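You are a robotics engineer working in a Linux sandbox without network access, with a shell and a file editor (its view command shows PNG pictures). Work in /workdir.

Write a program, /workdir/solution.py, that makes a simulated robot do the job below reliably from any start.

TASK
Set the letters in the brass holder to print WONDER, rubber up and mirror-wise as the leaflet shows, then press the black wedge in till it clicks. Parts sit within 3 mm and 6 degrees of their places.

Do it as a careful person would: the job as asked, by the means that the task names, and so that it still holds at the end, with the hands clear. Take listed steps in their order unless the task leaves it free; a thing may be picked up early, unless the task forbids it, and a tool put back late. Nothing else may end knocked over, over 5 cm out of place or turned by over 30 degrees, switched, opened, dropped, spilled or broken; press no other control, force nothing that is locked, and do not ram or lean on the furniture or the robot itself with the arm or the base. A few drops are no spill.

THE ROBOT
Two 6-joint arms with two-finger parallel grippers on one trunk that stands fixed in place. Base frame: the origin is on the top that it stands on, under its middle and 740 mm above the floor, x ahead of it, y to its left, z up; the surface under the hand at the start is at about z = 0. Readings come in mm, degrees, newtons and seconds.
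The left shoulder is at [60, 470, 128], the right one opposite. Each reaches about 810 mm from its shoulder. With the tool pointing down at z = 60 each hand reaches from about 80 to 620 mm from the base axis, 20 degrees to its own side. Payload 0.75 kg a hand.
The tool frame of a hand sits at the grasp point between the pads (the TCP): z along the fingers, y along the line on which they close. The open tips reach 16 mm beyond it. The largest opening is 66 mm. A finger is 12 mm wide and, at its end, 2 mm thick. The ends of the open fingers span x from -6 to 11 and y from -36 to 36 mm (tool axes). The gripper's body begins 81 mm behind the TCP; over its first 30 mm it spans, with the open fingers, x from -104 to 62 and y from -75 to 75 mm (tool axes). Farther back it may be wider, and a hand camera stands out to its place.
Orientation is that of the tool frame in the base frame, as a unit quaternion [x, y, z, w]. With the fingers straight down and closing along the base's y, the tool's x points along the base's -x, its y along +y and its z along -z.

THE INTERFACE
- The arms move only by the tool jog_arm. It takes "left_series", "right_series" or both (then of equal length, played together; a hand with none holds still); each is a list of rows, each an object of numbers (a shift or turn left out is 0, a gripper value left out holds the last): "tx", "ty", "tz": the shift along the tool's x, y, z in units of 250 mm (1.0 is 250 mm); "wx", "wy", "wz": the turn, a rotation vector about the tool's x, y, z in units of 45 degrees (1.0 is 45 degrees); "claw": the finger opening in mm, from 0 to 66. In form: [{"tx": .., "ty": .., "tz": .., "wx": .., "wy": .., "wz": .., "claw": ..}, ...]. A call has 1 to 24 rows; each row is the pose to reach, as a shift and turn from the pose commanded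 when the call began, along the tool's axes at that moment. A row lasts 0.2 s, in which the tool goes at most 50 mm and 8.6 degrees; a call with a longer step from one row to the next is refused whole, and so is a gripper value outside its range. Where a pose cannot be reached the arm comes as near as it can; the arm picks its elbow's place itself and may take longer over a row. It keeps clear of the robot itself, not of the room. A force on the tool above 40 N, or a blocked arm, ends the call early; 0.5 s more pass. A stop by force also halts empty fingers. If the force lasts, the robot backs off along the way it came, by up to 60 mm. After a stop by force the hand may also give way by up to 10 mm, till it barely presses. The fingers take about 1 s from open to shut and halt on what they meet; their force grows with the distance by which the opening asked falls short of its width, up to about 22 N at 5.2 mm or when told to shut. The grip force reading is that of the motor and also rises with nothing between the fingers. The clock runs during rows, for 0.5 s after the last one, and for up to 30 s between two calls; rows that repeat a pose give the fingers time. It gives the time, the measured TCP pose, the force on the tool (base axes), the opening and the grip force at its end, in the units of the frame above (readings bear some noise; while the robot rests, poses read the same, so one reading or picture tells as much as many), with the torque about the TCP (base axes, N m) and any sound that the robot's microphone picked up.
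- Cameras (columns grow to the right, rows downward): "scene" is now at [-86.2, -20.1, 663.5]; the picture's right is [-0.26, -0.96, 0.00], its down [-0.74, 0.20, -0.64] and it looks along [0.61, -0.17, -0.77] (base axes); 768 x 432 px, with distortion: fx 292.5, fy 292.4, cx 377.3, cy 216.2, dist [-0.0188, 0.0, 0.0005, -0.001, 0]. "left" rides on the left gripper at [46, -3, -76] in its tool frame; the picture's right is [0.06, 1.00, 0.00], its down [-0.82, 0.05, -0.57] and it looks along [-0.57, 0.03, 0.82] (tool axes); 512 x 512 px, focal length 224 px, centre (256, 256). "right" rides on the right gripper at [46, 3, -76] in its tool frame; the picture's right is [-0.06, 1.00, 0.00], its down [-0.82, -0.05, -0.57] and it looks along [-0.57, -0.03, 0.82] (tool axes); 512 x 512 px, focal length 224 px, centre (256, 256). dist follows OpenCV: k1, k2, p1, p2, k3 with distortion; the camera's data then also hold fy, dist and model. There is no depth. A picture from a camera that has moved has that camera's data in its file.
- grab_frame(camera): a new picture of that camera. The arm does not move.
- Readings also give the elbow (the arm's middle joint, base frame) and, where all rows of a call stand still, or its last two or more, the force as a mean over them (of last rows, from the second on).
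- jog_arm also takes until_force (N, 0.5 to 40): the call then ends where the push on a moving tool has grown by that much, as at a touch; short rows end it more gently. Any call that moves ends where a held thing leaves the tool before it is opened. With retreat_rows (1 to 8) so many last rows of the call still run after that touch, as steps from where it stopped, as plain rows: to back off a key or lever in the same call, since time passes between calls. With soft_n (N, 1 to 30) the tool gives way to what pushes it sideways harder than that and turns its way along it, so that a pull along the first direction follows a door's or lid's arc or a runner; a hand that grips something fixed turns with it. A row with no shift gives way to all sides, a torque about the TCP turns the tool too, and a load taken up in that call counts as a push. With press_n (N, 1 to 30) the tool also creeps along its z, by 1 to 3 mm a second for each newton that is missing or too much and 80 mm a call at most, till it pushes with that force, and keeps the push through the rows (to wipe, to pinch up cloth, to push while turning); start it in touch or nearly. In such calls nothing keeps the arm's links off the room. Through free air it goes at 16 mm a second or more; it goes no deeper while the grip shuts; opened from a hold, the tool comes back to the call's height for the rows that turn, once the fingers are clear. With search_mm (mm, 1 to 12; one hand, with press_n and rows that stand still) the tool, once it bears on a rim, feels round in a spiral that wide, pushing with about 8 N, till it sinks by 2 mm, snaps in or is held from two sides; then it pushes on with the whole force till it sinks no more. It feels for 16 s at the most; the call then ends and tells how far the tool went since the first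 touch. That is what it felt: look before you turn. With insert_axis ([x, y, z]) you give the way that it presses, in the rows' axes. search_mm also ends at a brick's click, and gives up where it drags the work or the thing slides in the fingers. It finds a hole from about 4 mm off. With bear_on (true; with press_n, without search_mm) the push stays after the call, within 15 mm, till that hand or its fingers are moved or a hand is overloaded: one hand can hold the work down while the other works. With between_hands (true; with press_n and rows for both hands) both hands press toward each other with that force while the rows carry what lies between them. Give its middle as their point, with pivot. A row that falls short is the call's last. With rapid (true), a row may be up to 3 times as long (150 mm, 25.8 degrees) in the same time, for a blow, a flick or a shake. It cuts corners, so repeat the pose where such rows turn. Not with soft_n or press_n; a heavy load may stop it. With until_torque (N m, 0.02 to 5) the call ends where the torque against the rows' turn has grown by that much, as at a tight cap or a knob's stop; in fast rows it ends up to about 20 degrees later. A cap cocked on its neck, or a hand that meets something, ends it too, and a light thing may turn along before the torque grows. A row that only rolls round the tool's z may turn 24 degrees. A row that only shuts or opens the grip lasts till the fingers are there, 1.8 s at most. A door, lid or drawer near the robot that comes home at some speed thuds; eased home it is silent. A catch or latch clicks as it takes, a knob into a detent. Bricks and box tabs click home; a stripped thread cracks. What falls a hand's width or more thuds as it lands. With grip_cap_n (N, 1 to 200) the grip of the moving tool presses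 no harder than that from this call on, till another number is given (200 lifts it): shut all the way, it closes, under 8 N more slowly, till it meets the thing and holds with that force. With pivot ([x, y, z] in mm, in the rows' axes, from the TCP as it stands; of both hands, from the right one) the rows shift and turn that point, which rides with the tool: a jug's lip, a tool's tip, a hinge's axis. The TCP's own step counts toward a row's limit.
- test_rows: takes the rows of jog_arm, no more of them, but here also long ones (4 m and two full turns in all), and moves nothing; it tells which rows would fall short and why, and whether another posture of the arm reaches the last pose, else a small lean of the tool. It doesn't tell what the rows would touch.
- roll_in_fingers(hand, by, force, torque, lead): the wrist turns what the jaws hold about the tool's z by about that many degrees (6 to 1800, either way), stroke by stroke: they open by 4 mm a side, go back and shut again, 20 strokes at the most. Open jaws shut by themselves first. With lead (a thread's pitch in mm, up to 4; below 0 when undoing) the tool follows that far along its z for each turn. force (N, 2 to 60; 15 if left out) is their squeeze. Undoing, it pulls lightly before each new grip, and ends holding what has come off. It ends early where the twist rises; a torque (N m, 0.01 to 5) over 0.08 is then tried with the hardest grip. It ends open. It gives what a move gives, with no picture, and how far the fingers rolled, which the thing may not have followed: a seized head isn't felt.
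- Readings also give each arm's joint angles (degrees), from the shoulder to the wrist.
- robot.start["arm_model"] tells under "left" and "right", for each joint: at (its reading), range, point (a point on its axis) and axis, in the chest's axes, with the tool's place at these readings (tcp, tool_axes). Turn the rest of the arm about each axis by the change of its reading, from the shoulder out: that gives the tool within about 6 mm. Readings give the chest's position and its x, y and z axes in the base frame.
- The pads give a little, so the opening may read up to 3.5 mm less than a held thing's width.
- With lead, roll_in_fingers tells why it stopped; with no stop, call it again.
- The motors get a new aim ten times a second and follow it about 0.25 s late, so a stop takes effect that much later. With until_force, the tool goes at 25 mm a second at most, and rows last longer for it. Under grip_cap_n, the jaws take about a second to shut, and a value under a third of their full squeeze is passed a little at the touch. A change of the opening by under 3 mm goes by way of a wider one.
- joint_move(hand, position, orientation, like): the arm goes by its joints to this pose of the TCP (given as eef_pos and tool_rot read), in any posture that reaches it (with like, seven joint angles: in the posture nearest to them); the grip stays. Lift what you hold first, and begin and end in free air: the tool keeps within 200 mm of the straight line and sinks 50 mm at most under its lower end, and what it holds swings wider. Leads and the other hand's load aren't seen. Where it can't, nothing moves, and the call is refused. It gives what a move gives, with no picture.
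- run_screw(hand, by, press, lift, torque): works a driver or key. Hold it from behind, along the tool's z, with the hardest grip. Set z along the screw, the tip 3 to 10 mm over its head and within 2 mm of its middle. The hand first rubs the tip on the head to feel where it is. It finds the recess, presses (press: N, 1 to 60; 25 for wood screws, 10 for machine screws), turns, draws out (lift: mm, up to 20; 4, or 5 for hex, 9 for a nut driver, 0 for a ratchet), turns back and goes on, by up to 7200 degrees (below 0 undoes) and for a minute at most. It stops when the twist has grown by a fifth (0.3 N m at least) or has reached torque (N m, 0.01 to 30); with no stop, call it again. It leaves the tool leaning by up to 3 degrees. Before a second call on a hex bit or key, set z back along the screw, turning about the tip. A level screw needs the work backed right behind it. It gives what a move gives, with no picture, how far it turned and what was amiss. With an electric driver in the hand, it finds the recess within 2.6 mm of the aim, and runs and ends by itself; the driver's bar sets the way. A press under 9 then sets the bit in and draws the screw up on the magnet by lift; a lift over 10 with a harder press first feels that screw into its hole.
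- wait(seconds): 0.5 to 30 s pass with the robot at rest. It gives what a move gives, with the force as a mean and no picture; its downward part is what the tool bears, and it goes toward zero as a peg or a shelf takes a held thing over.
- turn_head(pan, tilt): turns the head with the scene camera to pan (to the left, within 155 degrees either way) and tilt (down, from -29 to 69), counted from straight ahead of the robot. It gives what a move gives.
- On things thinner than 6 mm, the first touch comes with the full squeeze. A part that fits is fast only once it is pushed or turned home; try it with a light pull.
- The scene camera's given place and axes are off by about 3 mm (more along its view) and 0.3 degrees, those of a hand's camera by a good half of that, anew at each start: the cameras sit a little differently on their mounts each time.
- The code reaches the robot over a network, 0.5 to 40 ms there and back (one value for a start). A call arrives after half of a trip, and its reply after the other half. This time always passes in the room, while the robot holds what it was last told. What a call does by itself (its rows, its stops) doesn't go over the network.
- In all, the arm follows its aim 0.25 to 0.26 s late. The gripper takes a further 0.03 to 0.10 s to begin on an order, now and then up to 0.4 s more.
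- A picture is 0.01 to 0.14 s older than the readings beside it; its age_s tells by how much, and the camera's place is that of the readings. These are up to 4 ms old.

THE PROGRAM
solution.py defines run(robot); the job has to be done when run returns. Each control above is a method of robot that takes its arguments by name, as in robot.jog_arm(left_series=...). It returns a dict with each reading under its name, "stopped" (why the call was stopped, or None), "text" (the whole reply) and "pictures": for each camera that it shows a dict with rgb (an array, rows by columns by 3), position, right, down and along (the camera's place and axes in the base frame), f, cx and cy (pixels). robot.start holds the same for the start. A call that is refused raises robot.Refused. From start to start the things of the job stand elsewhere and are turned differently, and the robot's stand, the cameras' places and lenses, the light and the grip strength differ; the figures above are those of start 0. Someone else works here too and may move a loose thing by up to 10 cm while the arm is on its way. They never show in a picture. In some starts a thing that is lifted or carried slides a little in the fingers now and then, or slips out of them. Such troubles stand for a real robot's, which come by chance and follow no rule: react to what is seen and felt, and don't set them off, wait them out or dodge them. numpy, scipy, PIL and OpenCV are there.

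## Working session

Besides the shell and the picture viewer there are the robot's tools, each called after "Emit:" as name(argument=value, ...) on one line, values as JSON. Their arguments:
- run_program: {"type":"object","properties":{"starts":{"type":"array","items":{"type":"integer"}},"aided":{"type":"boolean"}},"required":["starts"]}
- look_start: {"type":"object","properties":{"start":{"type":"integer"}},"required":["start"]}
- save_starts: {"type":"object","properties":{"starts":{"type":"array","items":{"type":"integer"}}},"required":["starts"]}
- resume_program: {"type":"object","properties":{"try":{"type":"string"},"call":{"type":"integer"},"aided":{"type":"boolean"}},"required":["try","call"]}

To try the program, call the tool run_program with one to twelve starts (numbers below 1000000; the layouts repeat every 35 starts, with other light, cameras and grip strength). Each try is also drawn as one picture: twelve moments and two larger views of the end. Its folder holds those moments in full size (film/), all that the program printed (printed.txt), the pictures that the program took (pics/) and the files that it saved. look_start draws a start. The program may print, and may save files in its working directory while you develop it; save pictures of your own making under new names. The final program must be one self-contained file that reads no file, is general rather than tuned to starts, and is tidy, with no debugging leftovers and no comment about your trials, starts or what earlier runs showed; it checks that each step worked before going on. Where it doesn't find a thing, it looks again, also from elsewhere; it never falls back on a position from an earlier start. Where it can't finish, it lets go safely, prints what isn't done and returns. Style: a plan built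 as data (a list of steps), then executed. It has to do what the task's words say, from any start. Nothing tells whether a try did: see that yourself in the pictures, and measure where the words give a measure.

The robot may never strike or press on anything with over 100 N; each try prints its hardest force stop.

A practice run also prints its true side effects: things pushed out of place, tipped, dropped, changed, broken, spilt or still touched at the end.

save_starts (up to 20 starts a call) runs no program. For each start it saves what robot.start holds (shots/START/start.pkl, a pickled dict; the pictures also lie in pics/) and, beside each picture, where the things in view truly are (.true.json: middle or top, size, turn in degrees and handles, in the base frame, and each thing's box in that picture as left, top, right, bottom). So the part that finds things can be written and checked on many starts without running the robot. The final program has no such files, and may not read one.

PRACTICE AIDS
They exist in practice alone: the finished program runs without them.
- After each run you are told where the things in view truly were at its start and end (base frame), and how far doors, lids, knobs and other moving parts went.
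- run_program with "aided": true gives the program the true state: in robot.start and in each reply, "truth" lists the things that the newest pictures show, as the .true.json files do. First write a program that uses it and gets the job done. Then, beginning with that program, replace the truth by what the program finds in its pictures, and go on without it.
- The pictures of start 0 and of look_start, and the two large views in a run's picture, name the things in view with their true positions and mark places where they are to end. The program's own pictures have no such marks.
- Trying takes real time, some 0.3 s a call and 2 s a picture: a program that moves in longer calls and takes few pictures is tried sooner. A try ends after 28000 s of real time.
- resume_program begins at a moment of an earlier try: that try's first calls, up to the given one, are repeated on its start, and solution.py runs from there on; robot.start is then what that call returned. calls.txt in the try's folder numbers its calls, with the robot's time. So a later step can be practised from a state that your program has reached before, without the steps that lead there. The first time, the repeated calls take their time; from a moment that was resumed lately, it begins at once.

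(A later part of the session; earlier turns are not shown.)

Emit:
run_program(starts=[200,201,202,203,204,205,206,207,208,209,210,211])

```text
start 200: the program ran to its end; ended at 425 s after 713 calls; force stops 0; side effects: none; picture: runs/038_start200/film.png
truly, at the start (base frame, mm): brass letter holder middle [378.0, -199.0, 12.0], turned -160.0 degrees; letter r stamp middle [410.0, -481.0, 16.0], turned 171.0 degrees; letter e stamp middle [152.0, -240.0, 16.0], turned 43.0 degrees; letter d stamp middle [197.0, -63.0, 16.0], turned 163.0 degrees; letter n stamp middle [392.0, -296.0, 16.0], turned -131.0 degrees; letter o stamp middle [259.0, -219.0, 16.0], turned 20.0 degrees; letter w stamp middle [234.0, 91.0, 16.0], turned 140.0 degrees; locking wedge middle [221.0, -439.0, 14.0], turned 151.0 degrees; shrine column middle [423.0, 395.0, 69.0], turned -90.0 degrees; shrine column middle [423.0, 335.0, 69.0], turned -90.0 degrees; shrine plinth middle [318.0, 545.0, 10.0], turned -90.0 degrees; column stand middle [423.0, 365.0, 10.0], turned -90.0 degrees; leaflet middle [626.0, 545.0, 133.0], turned -90.0 degrees; shrine roof middle [298.0, 320.0, 22.0], turned -90.0 degrees; brass finial middle [413.0, 270.0, 15.0], turned -90.0 degrees; letter s stamp middle [338.0, -410.0, 16.0], turned -90.0 degrees
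truly, at the end (base frame, mm): brass letter holder middle [378.0, -198.0, 12.0], turned -160.0 degrees; letter r stamp middle [433.0, -178.0, 27.0], turned -160.0 degrees; letter e stamp middle [418.0, -184.0, 27.0], turned -160.0 degrees; letter d stamp middle [403.0, -189.0, 27.0], turned -160.0 degrees; letter n stamp middle [385.0, -195.0, 27.0], turned 20.0 degrees; letter o stamp middle [366.0, -202.0, 27.0], turned -160.0 degrees; letter w stamp middle [343.0, -211.0, 27.0], turned -160.0 degrees; locking wedge middle [322.0, -219.0, 25.0], turned -160.0 degrees; shrine column middle [423.0, 395.0, 69.0], turned -90.0 degrees; shrine column middle [423.0, 335.0, 69.0], turned -90.0 degrees; shrine plinth middle [318.0, 545.0, 10.0], turned -90.0 degrees; column stand middle [423.0, 365.0, 10.0], turned -90.0 degrees; letter s stamp middle [338.0, -410.0, 16.0], turned -90.0 degrees; leaflet middle [626.0, 545.0, 133.0], turned -90.0 degrees; shrine roof middle [298.0, 320.0, 22.0], turned -90.0 degrees; brass finial middle [413.0, 270.0, 15.0], turned -90.0 degrees
Trying to press the wedge in till it clicks: stopped in row 14 (right hand): the held thing left the tool; the commanded pose is now the measured one.
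WONDER is set and the wedge has clicked.

start 201: the program ran to its end; ended at 12 s after 13 calls; force stops 0; side effects: none; picture: runs/038_start201/film.png
truly, at the start (base frame, mm): brass letter holder middle [415.0, -166.0, 12.0], turned 2.0 degrees; letter r stamp middle [464.0, -244.0, 16.0], turned 65.0 degrees; letter e stamp middle [173.0, 62.0, 16.0], turned -83.0 degrees; letter d stamp middle [367.0, -95.0, 16.0], turned 74.0 degrees; letter n stamp middle [269.0, -69.0, 16.0], turned -172.0 degrees; letter o stamp middle [204.0, -66.0, 16.0], turned 117.0 degrees; letter w stamp middle [320.0, -231.0, 16.0], turned -180.0 degrees; locking wedge middle [233.0, -233.0, 14.0], turned -52.0 degrees; letter a stamp middle [268.0, -20.0, 16.0], turned -90.0 degrees; letter s stamp middle [338.0, -410.0, 16.0], turned -90.0 degrees; brass finial middle [413.0, 220.0, 15.0], turned -90.0 degrees; leaflet middle [615.0, -228.0, 133.0], turned -91.0 degrees; brass finial middle [413.0, 270.0, 15.0], turned -90.0 degrees; shrine roof middle [298.0, 320.0, 22.0], turned -90.0 degrees; shrine column middle [423.0, 335.0, 69.0], turned -90.0 degrees; column stand middle [423.0, 365.0, 10.0], turned -90.0 degrees
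truly, at the end (base frame, mm): brass letter holder middle [415.0, -166.0, 12.0], turned 2.0 degrees; letter r stamp middle [464.0, -244.0, 16.0], turned 65.0 degrees; letter e stamp middle [173.0, 62.0, 16.0], turned -83.0 degrees; letter d stamp middle [367.0, -95.0, 16.0], turned 74.0 degrees; letter n stamp middle [269.0, -69.0, 16.0], turned -172.0 degrees; letter o stamp middle [204.0, -66.0, 16.0], turned 117.0 degrees; letter w stamp middle [320.0, -231.0, 16.0], turned -180.0 degrees; locking wedge middle [233.0, -233.0, 14.0], turned -52.0 degrees; shrine column middle [423.0, 335.0, 69.0], turned -90.0 degrees; brass finial middle [413.0, 220.0, 15.0], turned -90.0 degrees; brass finial middle [413.0, 270.0, 15.0], turned -90.0 degrees; shrine column middle [423.0, 395.0, 69.0], turned -90.0 degrees; column stand middle [423.0, 365.0, 10.0], turned -90.0 degrees; patina wax tub middle [688.0, 245.0, 21.0], turned -102.0 degrees; indigo paint tub middle [698.0, 175.0, 23.0], turned -72.0 degrees; moss paint tub middle [678.0, 105.0, 23.0], turned -90.0 degrees
Trying to find the holder and the wedge's place in it: stopped in row 12 (left hand): the arm was blocked; the commanded pose is now the measured one.
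Trying to find the holder and the wedge's place in it: the left arm falls short.
Trying to find the holder and the wedge's place in it: the left arm falls short.
Trying to find the holder and the wedge's place in it: the left arm falls short.
Trying to find the holder and the wedge's place in it: the left arm falls short.
Trying to find the holder and the wedge's place in it: the left arm falls short.
Trying to find the holder and the wedge's place in it: the left arm falls short.
Trying to find the holder and the wedge's place in it: the left arm falls short.
Trying to find the holder and the wedge's place in it: the left arm falls short.
Trying to find the holder and the wedge's place in it: the left arm falls short.
Trying to find the holder and the wedge's place in it: the left arm falls short.
Trying to find the holder and the wedge's place in it: the left arm falls short.
While letting go: the left arm falls short.
Not done: find the holder and the wedge's place in it; set the R; set the E; set the D; set the N; set the O; set the W; press the wedge in till it clicks; take the hands away.

start 202: the program ran to its end; ended at 341 s after 276 calls; force stops 0; side effects: none; picture: runs/038_start202/film.png
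truly, at the start (base frame, mm): brass letter holder middle [420.0, -405.0, 12.0], turned -120.0 degrees; letter r stamp middle [367.0, -299.0, 16.0], turned -12.0 degrees; letter e stamp middle [248.0, -153.0, 16.0], turned -12.0 degrees; letter d stamp middle [323.0, -259.0, 16.0], turned 117.0 degrees; letter n stamp middle [218.0, -360.0, 16.0], turned 5.0 degrees; letter o stamp middle [271.0, -84.0, 16.0], turned 119.0 degrees; letter w stamp middle [265.0, 44.0, 16.0], turned -47.0 degrees; locking wedge middle [209.0, -486.0, 14.0], turned -69.0 degrees; shrine column middle [423.0, 395.0, 69.0], turned -90.0 degrees; shrine column middle [423.0, 335.0, 69.0], turned -90.0 degrees; letter s stamp middle [338.0, -410.0, 16.0], turned -90.0 degrees; column stand middle [423.0, 365.0, 10.0], turned -90.0 degrees; shrine plinth middle [318.0, 545.0, 10.0], turned -90.0 degrees; leaflet middle [626.0, 545.0, 133.0], turned -90.0 degrees; shrine roof middle [298.0, 320.0, 22.0], turned -90.0 degrees; brass finial middle [413.0, 270.0, 15.0], turned -90.0 degrees
truly, at the end (base frame, mm): brass letter holder middle [423.0, -403.0, 12.0], turned -120.0 degrees; letter r stamp middle [453.0, -352.0, 27.0], turned -120.0 degrees; letter e stamp middle [445.0, -366.0, 27.0], turned -120.0 degrees; letter d stamp middle [437.0, -380.0, 27.0], turned -120.0 degrees; letter n stamp middle [427.0, -397.0, 27.0], turned -121.0 degrees; letter o stamp middle [417.0, -414.0, 27.0], turned -121.0 degrees; letter w stamp middle [404.0, -435.0, 27.0], turned -121.0 degrees; locking wedge middle [393.0, -454.0, 25.0], turned -120.0 degrees; letter s stamp middle [338.0, -410.0, 16.0], turned -90.0 degrees; shrine column middle [423.0, 395.0, 69.0], turned -90.0 degrees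; shrine column middle [423.0, 335.0, 69.0], turned -90.0 degrees; column stand middle [423.0, 365.0, 10.0], turned -90.0 degrees; shrine plinth middle [318.0, 545.0, 10.0], turned -90.0 degrees; leaflet middle [626.0, 545.0, 133.0], turned -90.0 degrees; shrine roof middle [298.0, 320.0, 22.0], turned -90.0 degrees; brass finial middle [413.0, 270.0, 15.0], turned -90.0 degrees
WONDER is set and the wedge has clicked.

start 203: the program ran to its end; ended at 343 s after 282 calls; force stops 0; side effects: none; picture: runs/038_start203/film.png
truly, at the start (base frame, mm): brass letter holder middle [256.0, -251.0, 12.0], turned 92.0 degrees; letter r stamp middle [180.0, -507.0, 16.0], turned -127.0 degrees; letter e stamp middle [247.0, 42.0, 16.0], turned -160.0 degrees; letter d stamp middle [176.0, -122.0, 16.0], turned 19.0 degrees; letter n stamp middle [67.0, -270.0, 16.0], turned -79.0 degrees; letter o stamp middle [370.0, -316.0, 16.0], turned -14.0 degrees; letter w stamp middle [119.0, -218.0, 16.0], turned 51.0 degrees; locking wedge middle [331.0, -197.0, 14.0], turned -165.0 degrees; leaflet middle [527.0, 495.0, 133.0], turned -90.0 degrees; shrine column middle [323.0, 345.0, 69.0], turned -90.0 degrees; shrine column middle [323.0, 285.0, 69.0], turned -90.0 degrees; letter s stamp middle [238.0, -460.0, 16.0], turned -90.0 degrees; column stand middle [323.0, 315.0, 10.0], turned -90.0 degrees; shrine plinth middle [218.0, 495.0, 10.0], turned -90.0 degrees; plum paint tub middle [578.0, -545.0, 23.0], turned -105.0 degrees; leaflet middle [512.0, -205.0, 133.0], turned -89.0 degrees
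truly, at the end (base frame, mm): brass letter holder middle [256.0, -252.0, 12.0], turned 92.0 degrees; letter r stamp middle [258.0, -310.0, 27.0], turned 92.0 degrees; letter e stamp middle [258.0, -294.0, 27.0], turned 92.0 degrees; letter d stamp middle [257.0, -278.0, 27.0], turned 92.0 degrees; letter n stamp middle [257.0, -259.0, 27.0], turned -88.0 degrees; letter o stamp middle [256.0, -239.0, 27.0], turned -88.0 degrees; letter w stamp middle [255.0, -214.0, 27.0], turned 92.0 degrees; locking wedge middle [255.0, -192.0, 25.0], turned 92.0 degrees; leaflet middle [527.0, 495.0, 133.0], turned -90.0 degrees; shrine column middle [323.0, 345.0, 69.0], turned -90.0 degrees; shrine column middle [323.0, 285.0, 69.0], turned -90.0 degrees; column stand middle [323.0, 315.0, 10.0], turned -90.0 degrees; letter s stamp middle [238.0, -460.0, 16.0], turned -90.0 degrees; shrine plinth middle [218.0, 495.0, 10.0], turned -90.0 degrees; plum paint tub middle [578.0, -545.0, 23.0], turned -105.0 degrees; leaflet middle [512.0, -205.0, 133.0], turned -89.0 degrees
WONDER is set and the wedge has clicked.

start 204: the program ran to its end; ended at 836 s after 456 calls; force stops 0; side effects: none; picture: runs/038_start204/film.png
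truly, at the start (base frame, mm): brass letter holder middle [429.0, 42.0, 12.0], turned -170.0 degrees; letter r stamp middle [377.0, -221.0, 16.0], turned -131.0 degrees; letter e stamp middle [442.0, -213.0, 16.0], turned -67.0 degrees; letter d stamp middle [174.0, 5.0, 16.0], turned -126.0 degrees; letter n stamp middle [291.0, -207.0, 16.0], turned 0.0 degrees; letter o stamp middle [176.0, -142.0, 16.0], turned -9.0 degrees; letter w stamp middle [299.0, -109.0, 16.0], turned -36.0 degrees; locking wedge middle [363.0, -284.0, 14.0], turned -15.0 degrees; letter a stamp middle [268.0, -20.0, 16.0], turned -90.0 degrees; brass finial middle [413.0, 220.0, 15.0], turned -90.0 degrees; brass finial middle [413.0, 270.0, 15.0], turned -90.0 degrees; shrine column middle [423.0, 335.0, 69.0], turned -90.0 degrees; shrine roof middle [298.0, 320.0, 22.0], turned -90.0 degrees; shrine column middle [423.0, 395.0, 69.0], turned -90.0 degrees; column stand middle [423.0, 365.0, 10.0], turned -90.0 degrees; letter s stamp middle [338.0, -410.0, 16.0], turned -90.0 degrees
truly, at the end (base frame, mm): brass letter holder middle [429.0, 43.0, 12.0], turned -170.0 degrees; letter r stamp middle [487.0, 53.0, 27.0], turned -170.0 degrees; letter e stamp middle [471.0, 50.0, 27.0], turned -170.0 degrees; letter d stamp middle [455.0, 48.0, 27.0], turned -170.0 degrees; letter n stamp middle [437.0, 45.0, 27.0], turned -171.0 degrees; letter o stamp middle [416.0, 41.0, 27.0], turned 9.0 degrees; letter w stamp middle [393.0, 37.0, 27.0], turned -171.0 degrees; locking wedge middle [371.0, 33.0, 25.0], turned -171.0 degrees; shrine column middle [423.0, 395.0, 69.0], turned -90.0 degrees; shrine column middle [423.0, 335.0, 69.0], turned -90.0 degrees; letter s stamp middle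 [338.0, -410.0, 16.0], turned -90.0 degrees; shrine plinth middle [318.0, 545.0, 10.0], turned -90.0 degrees; column stand middle [423.0, 365.0, 10.0], turned -90.0 degrees; leaflet middle [627.0, 545.0, 133.0], turned -90.0 degrees; shrine roof middle [298.0, 320.0, 22.0], turned -90.0 degrees; brass finial middle [413.0, 270.0, 15.0], turned -90.0 degrees
Trying to set the O: stopped in row 15 (right hand): the held thing left the tool; the commanded pose is now the measured one.
Trying to set the W: stopped in row 12 (right hand): the held thing left the tool; the commanded pose is now the measured one.
Trying to press the wedge in till it clicks: the wedge does not go down into the channel.
WONDER is set and the wedge has clicked.

start 205: the program ran to its end; ended at 401 s after 270 calls; force stops 0; side effects: none; picture: runs/038_start205/film.png
truly, at the start (base frame, mm): brass letter holder middle [284.0, -306.0, 12.0], turned -2.0 degrees; letter r stamp middle [235.0, -175.0, 16.0], turned 180.0 degrees; letter e stamp middle [392.0, 87.0, 16.0], turned 75.0 degrees; letter d stamp middle [268.0, 82.0, 16.0], turned 15.0 degrees; letter n stamp middle [309.0, -45.0, 16.0], turned 111.0 degrees; letter o stamp middle [208.0, -361.0, 16.0], turned -165.0 degrees; letter w stamp middle [322.0, -160.0, 16.0], turned 143.0 degrees; locking wedge middle [273.0, -107.0, 14.0], turned 156.0 degrees; shrine column middle [423.0, 395.0, 69.0], turned -90.0 degrees; shrine column middle [423.0, 335.0, 69.0], turned -90.0 degrees; shrine plinth middle [318.0, 545.0, 10.0], turned -90.0 degrees; column stand middle [423.0, 365.0, 10.0], turned -90.0 degrees; leaflet middle [627.0, 545.0, 133.0], turned -90.0 degrees; shrine roof middle [298.0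, 320.0, 22.0], turned -90.0 degrees; brass finial middle [413.0, 270.0, 15.0], turned -90.0 degrees; brass finial middle [413.0, 220.0, 15.0], turned -90.0 degrees
truly, at the end (base frame, mm): brass letter holder middle [284.0, -306.0, 12.0], turned -2.0 degrees; letter r stamp middle [225.0, -304.0, 27.0], turned -2.0 degrees; letter e stamp middle [241.0, -305.0, 27.0], turned -2.0 degrees; letter d stamp middle [257.0, -305.0, 27.0], turned -2.0 degrees; letter n stamp middle [276.0, -306.0, 27.0], turned -2.0 degrees; letter o stamp middle [297.0, -307.0, 27.0], turned 178.0 degrees; letter w stamp middle [321.0, -307.0, 27.0], turned -2.0 degrees; locking wedge middle [343.0, -308.0, 25.0], turned 178.0 degrees; shrine column middle [423.0, 395.0, 69.0], turned -90.0 degrees; shrine column middle [423.0, 335.0, 69.0], turned -90.0 degrees; letter s stamp middle [338.0, -410.0, 16.0], turned -90.0 degrees; shrine plinth middle [318.0, 545.0, 10.0], turned -90.0 degrees; column stand middle [423.0, 365.0, 10.0], turned -90.0 degrees; leaflet middle [627.0, 545.0, 133.0], turned -90.0 degrees; shrine roof middle [298.0, 320.0, 22.0], turned -90.0 degrees; brass finial middle [413.0, 270.0, 15.0], turned -90.0 degrees
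WONDER is set and the wedge has clicked.

start 206: the program ran to its end; ended at 445 s after 483 calls; force stops 0; side effects: none; picture: runs/038_start206/film.png
truly, at the start (base frame, mm): brass letter holder middle [88.0, -231.0, 12.0], turned -128.0 degrees; letter r stamp middle [344.0, -112.0, 16.0], turned -125.0 degrees; letter e stamp middle [138.0, -119.0, 16.0], turned -51.0 degrees; letter d stamp middle [205.0, -238.0, 16.0], turned 123.0 degrees; letter n stamp middle [280.0, -346.0, 16.0], turned 64.0 degrees; letter o stamp middle [363.0, -288.0, 16.0], turned 5.0 degrees; letter w stamp middle [372.0, -60.0, 16.0], turned 67.0 degrees; locking wedge middle [70.0, -354.0, 14.0], turned 115.0 degrees; letter a stamp middle [168.0, -20.0, 16.0], turned -90.0 degrees; letter s stamp middle [238.0, -410.0, 16.0], turned -90.0 degrees; plum paint tub middle [578.0, -495.0, 23.0], turned -105.0 degrees; brass finial middle [313.0, 220.0, 15.0], turned -90.0 degrees; leaflet middle [516.0, -191.0, 133.0], turned -88.0 degrees; brass finial middle [313.0, 270.0, 15.0], turned -90.0 degrees; moss paint tub middle [578.0, 105.0, 23.0], turned -90.0 degrees; shrine column middle [323.0, 335.0, 69.0], turned -90.0 degrees
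truly, at the end (base frame, mm): brass letter holder middle [88.0, -231.0, 12.0], turned -128.0 degrees; letter r stamp middle [124.0, -185.0, 27.0], turned -128.0 degrees; letter e stamp middle [114.0, -197.0, 27.0], turned -128.0 degrees; letter d stamp middle [103.0, -210.0, 27.0], turned -128.0 degrees; letter n stamp middle [92.0, -225.0, 27.0], turned -128.0 degrees; letter o stamp middle [80.0, -241.0, 27.0], turned 52.0 degrees; letter w stamp middle [64.0, -260.0, 27.0], turned -128.0 degrees; locking wedge middle [51.0, -278.0, 25.0], turned -128.0 degrees; shrine column middle [323.0, 395.0, 69.0], turned -90.0 degrees; leaflet middle [527.0, 545.0, 133.0], turned -90.0 degrees; shrine column middle [323.0, 335.0, 69.0], turned -90.0 degrees; column stand middle [323.0, 365.0, 10.0], turned -90.0 degrees; letter s stamp middle [238.0, -410.0, 16.0], turned -90.0 degrees; plum paint tub middle [578.0, -495.0, 23.0], turned -105.0 degrees; shrine plinth middle [218.0, 545.0, 10.0], turned -90.0 degrees; brass finial middle [313.0, 270.0, 15.0], turned -90.0 degrees
Trying to press the wedge in till it clicks: the fingers do not get round the wedge.
WONDER is set and the wedge has clicked.

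start 207: the program ran to its end; ended at 508 s after 320 calls; force stops 0; side effects: none; picture: runs/038_start207/film.png
truly, at the start (base frame, mm): brass letter holder middle [301.0, -274.0, 12.0], turned 59.0 degrees; letter r stamp middle [289.0, -397.0, 16.0], turned 57.0 degrees; letter e stamp middle [423.0, 10.0, 16.0], turned -110.0 degrees; letter d stamp middle [420.0, -241.0, 16.0], turned -111.0 degrees; letter n stamp middle [413.0, -351.0, 16.0], turned -166.0 degrees; letter o stamp middle [357.0, -54.0, 16.0], turned -113.0 degrees; letter w stamp middle [190.0, -6.0, 16.0], turned -47.0 degrees; locking wedge middle [140.0, -178.0, 14.0], turned 58.0 degrees; shrine column middle [423.0, 395.0, 69.0], turned -90.0 degrees; shrine column middle [423.0, 335.0, 69.0], turned -90.0 degrees; letter s stamp middle [338.0, -410.0, 16.0], turned -90.0 degrees; shrine plinth middle [318.0, 545.0, 10.0], turned -90.0 degrees; column stand middle [423.0, 365.0, 10.0], turned -90.0 degrees; leaflet middle [626.0, 545.0, 133.0], turned -90.0 degrees; shrine roof middle [298.0, 320.0, 22.0], turned -90.0 degrees; brass finial middle [413.0, 270.0, 15.0], turned -90.0 degrees
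truly, at the end (base frame, mm): brass letter holder middle [301.0, -274.0, 12.0], turned 59.0 degrees; letter r stamp middle [271.0, -325.0, 27.0], turned 59.0 degrees; letter e stamp middle [279.0, -311.0, 27.0], turned 59.0 degrees; letter d stamp middle [287.0, -297.0, 27.0], turned 59.0 degrees; letter n stamp middle [297.0, -281.0, 27.0], turned -121.0 degrees; letter o stamp middle [308.0, -263.0, 27.0], turned -121.0 degrees; letter w stamp middle [320.0, -242.0, 27.0], turned 59.0 degrees; locking wedge middle [331.0, -223.0, 25.0], turned -121.0 degrees; shrine column middle [423.0, 395.0, 69.0], turned -90.0 degrees; shrine column middle [423.0, 335.0, 69.0], turned -90.0 degrees; letter s stamp middle [338.0, -410.0, 16.0], turned -90.0 degrees; shrine plinth middle [318.0, 545.0, 10.0], turned -90.0 degrees; column stand middle [423.0, 365.0, 10.0], turned -90.0 degrees; leaflet middle [626.0, 545.0, 133.0], turned -90.0 degrees; shrine roof middle [298.0, 320.0, 22.0], turned -90.0 degrees; brass finial middle [413.0, 270.0, 15.0], turned -90.0 degrees
Trying to set the R: the R does not sit right in the fingers.
Trying to set the E: stopped in row 10 (right hand): the held thing left the tool; the commanded pose is now the measured one.
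Trying to set the E: the E does not sit right in the fingers.
Trying to set the N: the N is not where it was.
WONDER is set and the wedge has clicked.

start 208: the program ran to its end; ended at 359 s after 348 calls; force stops 0; side effects: none; picture: runs/038_start208/film.png
truly, at the start (base frame, mm): brass letter holder middle [193.0, -155.0, 12.0], turned 82.0 degrees; letter r stamp middle [228.0, -408.0, 16.0], turned -95.0 degrees; letter e stamp middle [471.0, -200.0, 16.0], turned -156.0 degrees; letter d stamp middle [321.0, 12.0, 16.0], turned -91.0 degrees; letter n stamp middle [392.0, -27.0, 16.0], turned 160.0 degrees; letter o stamp middle [287.0, -343.0, 16.0], turned 169.0 degrees; letter w stamp middle [305.0, -164.0, 16.0], turned -142.0 degrees; locking wedge middle [393.0, -312.0, 14.0], turned 145.0 degrees; letter a stamp middle [268.0, -20.0, 16.0], turned -90.0 degrees; letter s stamp middle [338.0, -410.0, 16.0], turned -90.0 degrees; brass finial middle [413.0, 220.0, 15.0], turned -90.0 degrees; brass finial middle [413.0, 270.0, 15.0], turned -90.0 degrees; shrine roof middle [298.0, 320.0, 22.0], turned -90.0 degrees; shrine column middle [423.0, 335.0, 69.0], turned -90.0 degrees; plum paint tub middle [678.0, -495.0, 23.0], turned -105.0 degrees; leaflet middle [614.0, -176.0, 133.0], turned -88.0 degrees
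truly, at the end (base frame, mm): brass letter holder middle [193.0, -158.0, 12.0], turned 82.0 degrees; letter r stamp middle [185.0, -216.0, 27.0], turned 82.0 degrees; letter e stamp middle [187.0, -200.0, 27.0], turned 82.0 degrees; letter d stamp middle [189.0, -184.0, 27.0], turned 82.0 degrees; letter n stamp middle [192.0, -165.0, 27.0], turned 82.0 degrees; letter o stamp middle [194.0, -145.0, 27.0], turned -98.0 degrees; letter w stamp middle [198.0, -121.0, 27.0], turned 82.0 degrees; locking wedge middle [201.0, -99.0, 25.0], turned -98.0 degrees; shrine column middle [423.0, 395.0, 69.0], turned -90.0 degrees; shrine column middle [423.0, 335.0, 69.0], turned -90.0 degrees; letter s stamp middle [338.0, -410.0, 16.0], turned -90.0 degrees; shrine plinth middle [318.0, 545.0, 10.0], turned -90.0 degrees; column stand middle [423.0, 365.0, 10.0], turned -90.0 degrees; leaflet middle [626.0, 545.0, 133.0], turned -90.0 degrees; shrine roof middle [298.0, 320.0, 22.0], turned -90.0 degrees; brass finial middle [413.0, 270.0, 15.0], turned -90.0 degrees
WONDER is set and the wedge has clicked.

start 209: the program ran to its end; ended at 365 s after 260 calls; force stops 0; side effects: none; picture: runs/038_start209/film.png
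truly, at the start (base frame, mm): brass letter holder middle [222.0, -190.0, 12.0], turned 38.0 degrees; letter r stamp middle [425.0, -220.0, 16.0], turned -94.0 degrees; letter e stamp middle [477.0, 34.0, 16.0], turned 87.0 degrees; letter d stamp middle [460.0, -180.0, 16.0], turned 161.0 degrees; letter n stamp middle [382.0, -277.0, 16.0], turned -59.0 degrees; letter o stamp middle [221.0, -497.0, 16.0], turned 178.0 degrees; letter w stamp middle [426.0, -61.0, 16.0], turned 168.0 degrees; locking wedge middle [349.0, -169.0, 14.0], turned -28.0 degrees; shrine column middle [423.0, 395.0, 69.0], turned -90.0 degrees; shrine column middle [423.0, 335.0, 69.0], turned -90.0 degrees; letter s stamp middle [338.0, -410.0, 16.0], turned -90.0 degrees; shrine plinth middle [318.0, 545.0, 10.0], turned -90.0 degrees; column stand middle [423.0, 365.0, 10.0], turned -90.0 degrees; leaflet middle [627.0, 545.0, 133.0], turned -90.0 degrees; shrine roof middle [298.0, 320.0, 22.0], turned -90.0 degrees; brass finial middle [413.0, 270.0, 15.0], turned -90.0 degrees
truly, at the end (base frame, mm): brass letter holder middle [222.0, -191.0, 12.0], turned 38.0 degrees; letter r stamp middle [176.0, -226.0, 27.0], turned 38.0 degrees; letter e stamp middle [189.0, -217.0, 27.0], turned 38.0 degrees; letter d stamp middle [201.0, -207.0, 27.0], turned 38.0 degrees; letter n stamp middle [216.0, -195.0, 27.0], turned -142.0 degrees; letter o stamp middle [232.0, -182.0, 27.0], turned 38.0 degrees; letter w stamp middle [251.0, -167.0, 27.0], turned 38.0 degrees; locking wedge middle [269.0, -154.0, 25.0], turned 38.0 degrees; shrine column middle [423.0, 395.0, 69.0], turned -90.0 degrees; shrine column middle [423.0, 335.0, 69.0], turned -90.0 degrees; letter s stamp middle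 [338.0, -410.0, 16.0], turned -90.0 degrees; shrine plinth middle [318.0, 545.0, 10.0], turned -90.0 degrees; column stand middle [423.0, 365.0, 10.0], turned -90.0 degrees; leaflet middle [627.0, 545.0, 133.0], turned -90.0 degrees; shrine roof middle [298.0, 320.0, 22.0], turned -90.0 degrees; brass finial middle [413.0, 270.0, 15.0], turned -90.0 degrees
WONDER is set and the wedge has clicked.

start 210: the program ran to its end; ended at 324 s after 358 calls; force stops 0; side effects: none; picture: runs/038_start210/film.png
truly, at the start (base frame, mm): brass letter holder middle [235.0, -272.0, 12.0], turned 178.0 degrees; letter r stamp middle [136.0, -375.0, 16.0], turned -94.0 degrees; letter e stamp middle [486.0, -43.0, 16.0], turned -175.0 degrees; letter d stamp middle [317.0, -208.0, 16.0], turned 33.0 degrees; letter n stamp middle [350.0, -257.0, 16.0], turned 27.0 degrees; letter o stamp middle [288.0, -494.0, 16.0], turned -105.0 degrees; letter w stamp middle [234.0, -133.0, 16.0], turned 35.0 degrees; locking wedge middle [280.0, -387.0, 14.0], turned -150.0 degrees; shrine column middle [423.0, 395.0, 69.0], turned -90.0 degrees; shrine column middle [423.0, 335.0, 69.0], turned -90.0 degrees; letter s stamp middle [338.0, -410.0, 16.0], turned -90.0 degrees; shrine plinth middle [318.0, 545.0, 10.0], turned -90.0 degrees; column stand middle [423.0, 365.0, 10.0], turned -90.0 degrees; leaflet middle [627.0, 545.0, 133.0], turned -90.0 degrees; shrine roof middle [298.0, 320.0, 22.0], turned -90.0 degrees; brass finial middle [413.0, 270.0, 15.0], turned -90.0 degrees
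truly, at the end (base frame, mm): brass letter holder middle [235.0, -272.0, 12.0], turned 178.0 degrees; letter r stamp middle [293.0, -274.0, 27.0], turned 178.0 degrees; letter e stamp middle [278.0, -273.0, 27.0], turned 178.0 degrees; letter d stamp middle [261.0, -272.0, 27.0], turned 178.0 degrees; letter n stamp middle [243.0, -272.0, 27.0], turned 178.0 degrees; letter o stamp middle [222.0, -271.0, 27.0], turned -2.0 degrees; letter w stamp middle [198.0, -270.0, 27.0], turned 178.0 degrees; locking wedge middle [176.0, -270.0, 25.0], turned -2.0 degrees; shrine column middle [423.0, 395.0, 69.0], turned -90.0 degrees; shrine column middle [423.0, 335.0, 69.0], turned -90.0 degrees; shrine plinth middle [318.0, 545.0, 10.0], turned -90.0 degrees; column stand middle [423.0, 365.0, 10.0], turned -90.0 degrees; letter s stamp middle [338.0, -410.0, 16.0], turned -90.0 degrees; leaflet middle [627.0, 545.0, 133.0], turned -90.0 degrees; shrine roof middle [298.0, 320.0, 22.0], turned -90.0 degrees; brass finial middle [413.0, 270.0, 15.0], turned -90.0 degrees
WONDER is set and the wedge has clicked.

start 211: the program ran to its end; ended at 348 s after 235 calls; force stops 0; side effects: none; picture: runs/038_start211/film.png
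truly, at the start (base frame, mm): brass letter holder middle [299.0, -206.0, 12.0], turned -153.0 degrees; letter r stamp middle [399.0, -77.0, 16.0], turned -17.0 degrees; letter e stamp middle [356.0, 132.0, 16.0], turned 19.0 degrees; letter d stamp middle [165.0, -225.0, 16.0], turned -144.0 degrees; letter n stamp middle [244.0, -401.0, 16.0], turned -80.0 degrees; letter o stamp middle [291.0, -360.0, 16.0], turned -122.0 degrees; letter w stamp middle [242.0, -122.0, 16.0], turned 170.0 degrees; locking wedge middle [319.0, 14.0, 14.0], turned 15.0 degrees; shrine column middle [423.0, 395.0, 69.0], turned -90.0 degrees; shrine column middle [423.0, 335.0, 69.0], turned -90.0 degrees; letter s stamp middle [338.0, -410.0, 16.0], turned -90.0 degrees; shrine plinth middle [318.0, 545.0, 10.0], turned -90.0 degrees; column stand middle [423.0, 365.0, 10.0], turned -90.0 degrees; leaflet middle [627.0, 545.0, 133.0], turned -90.0 degrees; shrine roof middle [298.0, 320.0, 22.0], turned -90.0 degrees; brass finial middle [413.0, 270.0, 15.0], turned -90.0 degrees
truly, at the end (base frame, mm): brass letter holder middle [299.0, -206.0, 12.0], turned -153.0 degrees; letter r stamp middle [351.0, -179.0, 27.0], turned -153.0 degrees; letter e stamp middle [338.0, -186.0, 27.0], turned -153.0 degrees; letter d stamp middle [323.0, -193.0, 27.0], turned -153.0 degrees; letter n stamp middle [306.0, -202.0, 27.0], turned 27.0 degrees; letter o stamp middle [288.0, -212.0, 27.0], turned 27.0 degrees; letter w stamp middle [266.0, -223.0, 27.0], turned -153.0 degrees; locking wedge middle [247.0, -233.0, 25.0], turned 27.0 degrees; shrine column middle [423.0, 395.0, 69.0], turned -90.0 degrees; shrine column middle [423.0, 335.0, 69.0], turned -90.0 degrees; letter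 s stamp middle [338.0, -410.0, 16.0], turned -90.0 degrees; shrine plinth middle [318.0, 545.0, 10.0], turned -90.0 degrees; column stand middle [423.0, 365.0, 10.0], turned -90.0 degrees; leaflet middle [627.0, 545.0, 133.0], turned -90.0 degrees; shrine roof middle [298.0, 320.0, 22.0], turned -90.0 degrees; brass finial middle [413.0, 270.0, 15.0], turned -90.0 degrees
WONDER is set and the wedge has clicked.
```

```bash
cd /workdir && cat runs/038_start201/calls.txt | cut -c1-400; ls runs/038_start201 runs/038_start201/*/; cat parts/p3.py
```

```text
1 3.6 s jog_arm
2 4.3 s jog_arm
3 5.0 s jog_arm
4 5.8 s jog_arm
5 6.5 s jog_arm
6 7.2 s jog_arm
7 8.0 s jog_arm
8 8.7 s jog_arm
9 9.4 s jog_arm
10 10.2 s jog_arm
11 10.9 s jog_arm
12 11.7 s jog_arm
13 12.4 s jog_arm
runs/038_start201:
calls.txt
film
film.png
pics
printed.txt
solution.py

runs/038_start201/film/:
00_0s.png
01_0s.png
02_5s.png
03_5s.png
04_5s.png
05_5s.png
06_10s.png
07_10s.png
08_10s.png
09_10s.png
10_12s.png
11_12s.png

runs/038_start201/pics/:
000_left.json
000_left.png
000_right.json
000_right.png
000_scene.json
000_scene.png
# ---------------------------------------------------------------------------------------- the arm

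NEARLY = np.array([0.12, 0.7, 0.2, 0, 0, 0])


class Arm:
    """One arm.  Poses given to it are true ones; it allows for its joints' offsets and friction."""

    def __init__(self, robot, hand, sounds):
        self.robot, self.hand, self.sounds, self.reply = robot, hand, sounds, robot.start
        self.command = self.reading()
        self.mount = inverse(self.reading()) @ camera_pose(robot.start["pictures"][hand])
        self.mount_error = np.eye(4)
        self.offsets, self.doubt = np.zeros(6), np.eye(6) * 3.0 ** 2
        self.bias = np.zeros(6)
        self.adrift = True       # whether the robot's last command is known only roughly

    def value(self, name):
        return self.reply[f"{self.hand}_{name}"]

    def reading(self):
        return pose(self.value("eef_pos"), Rotation.from_quat(self.value("tool_rot")).as_matrix())

    def axes(self, tool):
        return forward(self.hand, joints_for(self.hand, tool)).axes

    def to_true(self, tool, sign=1):
        return pose(tool[:3, 3], spin(sign * self.offsets @ self.axes(tool)) @ tool[:3, :3])

    def to_read(self, tool):
        near = self.to_true(tool, -1)
        return pose(tool[:3, 3], spin(-self.offsets @ self.axes(near)) @ tool[:3, :3])

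    def tool(self):
        return self.to_true(self.reading())

    def learn(self, view, error, spread):
        """Refine the joints' offsets from the turn by which a view is off, and right the view."""
        axes = self.axes(view.reading).T
        self.doubt += np.eye(6) * 0.15 ** 2
        gain = self.doubt @ axes.T @ np.linalg.inv(axes @ self.doubt @ axes.T + spread)
        self.offsets = self.offsets + gain @ error
        self.doubt -= gain @ axes @ self.doubt
        before = view.tool
        self.place(view)
        return view.tool @ inverse(before)

    def tilt_doubt(self):
        axes = self.axes(self.reading()).T[:2]
        return max(0.5, np.sqrt(np.trace(axes @ self.doubt @ axes.T) / 2))

    def place(self, view):
        view.tool = self.to_true(view.reading)
        view.camera = view.tool @ self.mount_error @ self.mount

    def look(self):
        picture = self.robot.grab_frame(camera=self.hand)["pictures"][self.hand]
        view = View(picture, np.eye(4))
        view.reading = camera_pose(picture) @ inverse(self.mount)
        self.place(view)
        view.hide_fingers(view.tool, self.value("grip_width"))
        return view

    def calibrate(self):
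        """Find from the fingers' outline where the camera sits on the hand."""
        view, fingers = self.look(), Fingers(self.value("grip_width"))
        view.blind[:] = 0
        fits = [view.fit(fingers, view.tool @ shift(z=z), (0.05, 0.05, 0.05, 3, 3, 4),
                         (14, 10, 6, 6, 4, 3, 2, 2)) for z in (0, -3, 3)]
        fit = max(fits, key=lambda fit: fit.share)
        if fit.share > 0.7:
            self.mount_error = inverse(fit.pose) @ view.tool @ self.mount_error
        return fit.share > 0.7

    def rows(self, commands, claw=None):
        """The arguments that give commanded poses to the robot, one to a row."""
        rows = []
        for change in inverse(self.command) @ commands:
            numbers = np.r_[change[:3, 3] / 250, spin_of(change) / 45]
            rows.append(dict(zip(("tx", "ty", "tz", "wx", "wy", "wz"), map(float, numbers))))
            if claw is not None:
                rows[-1]["claw"] = float(claw)
        return {f"{self.hand}_series": rows}

    def can_take(self, tool, margin=5):
        """Whether the robot lets the hand come this close to the arm's own foot or to the trunk."""
        for foot, radius in ((SHOULDER[self.hand], 190), (np.zeros(3), 90)):
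            inward = (foot - carry(tool, [(0, 0, 0), (0, 0, -110)]))[:, :2]
            distance = np.linalg.norm(inward, axis=1)
            if distance.min() < radius:
                closer = shift(*margin * inward[0] / distance[0]) @ self.to_read(tool)
                return "no clear posture" not in self.robot.test_rows(**self.rows([closer]))["text"]
        return True

    def send(self, commands, claw=None, step=40):
        """Go through commanded poses in rows of at most this step; tells whether all were met."""
        stops = []
        for a, b in zip([self.command, *commands], commands):
            count = 1 + int(max(np.linalg.norm((b - a)[:3, 3]) / step, angle_between(a, b) / 7.6))
            stops += [between(a, b, (i + 1) / count) for i in range(count)]
        for batch in np.array_split(stops, -(-len(stops) // 22)):
            self.reply = self.robot.jog_arm(**self.rows(batch, claw))
            self.command = batch[-1]
            self.sounds.append(str(self.reply.get("heard") or ""))
            if self.reply["stopped"]:
                self.command, self.adrift = self.reading(), True
                raise Trouble(self.reply["stopped"])
            if "out of reach" in self.reply["text"]:
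                self.command, self.adrift = self.lead(self.joints(), 0), True
                return False
        return True

    def grip(self, opening):
        self.send([self.command] * 2, opening)

    def aim(self, goal, now):
        """The joint angles for a goal; a heavy joint that is nearly there stays where it is."""
        goal, free = self.to_read(goal), np.ones(6, bool)
        wanted, weight = joints_for(self.hand, goal), np.array([1, 1, 1, 0.7, 0.7, 2.0])
        for group in ([1], [0, 2]):
            free[group] = abs(wanted - now)[group] > NEARLY[group]
            wanted[~free] = now[~free]
            chain = forward(self.hand, wanted)
            levers = np.radians(np.cross(chain.axes, chain.tool[:3, 3] - chain.points))
            miss = np.r_[goal[:3, 3] - chain.tool[:3, 3], spin_of(goal @ inverse(chain.tool))]
            wanted[free] += np.linalg.lstsq((np.c_[levers, chain.axes][free] * weight).T,
                                            miss * weight, rcond=None)[0]
        return wanted, np.sign(wanted - now) * (abs(wanted - now) > 0.1)

    def lead(self, joints, ways):
        """The command that takes the joints to these angles against their friction."""
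        points = forward(self.hand, joints).points - SHOULDER[self.hand]
        elbow, wrist = points[[2, 4]] @ spin((0, 0, joints[0]))[:, 0]
        load = (0.8 * elbow + 1.5 * wrist) / 1000
        sag = np.array([0, -1.22 * load, -0.42, 0, 0, 0])
        friction = np.array([0.14, 1.02 * load, 0.43, 0.18, 0.15, 0.22])
        return forward(self.hand, joints + sag + ways * friction + self.bias).tool

    def joints(self):
        return joints_for(self.hand, self.reading())

    def glide(self, goal, *before):
        """Go to a goal through free air, and note how far the joints stay behind."""
        wanted, ways = self.aim(goal, self.joints())
        commands = [self.lead(*self.aim(tool, self.joints())) for tool in before]
        commands += [self.lead(wanted, ways)] * 2 + [self.lead(wanted, 0)]
        if self.send(commands, step=12):
            self.bias += 0.5 * np.clip(wanted - self.joints(), -0.6, 0.6) * (1, 0, 1, 1, 1, 1)

    def settle(self, goal, within, tries):
        """Glide to a goal again and again till the tool is there; gives the distance left."""
        for _ in range(tries):
            off = inverse(goal) @ self.tool()
            if max(np.linalg.norm(off[:3, 3]), *abs(spin_of(off)) / (1.2, 1.2, 0.6)) < within:
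                break
            self.glide(goal)
        return np.linalg.norm((goal - self.tool())[:3, 3])

    def push(self, *goals):
        """Go slowly through goals that may lie beyond what the tool meets."""
        commands, now = [], self.joints()
        for goal in goals:
            now, ways = self.aim(goal, now)
            commands.append(self.lead(now, ways))
        self.send(commands, step=2)

    def follow(self, tools, claw=None):
        """Sweep through poses that lie close together."""
        self.bias[:] = 0
        commands = [self.lead(joints_for(self.hand, self.to_read(tool)), 0) for tool in tools]
        if not self.send(commands, claw):
            raise Trouble(f"the {self.hand} arm falls short")
        if self.adrift:
            self.reply = self.robot.joint_move(
                hand=self.hand, position=self.command[:3, 3].tolist(),
                orientation=Rotation.from_matrix(self.command[:3, :3]).as_quat().tolist(),
                like=self.value("joint angles"))
            self.adrift = False
```

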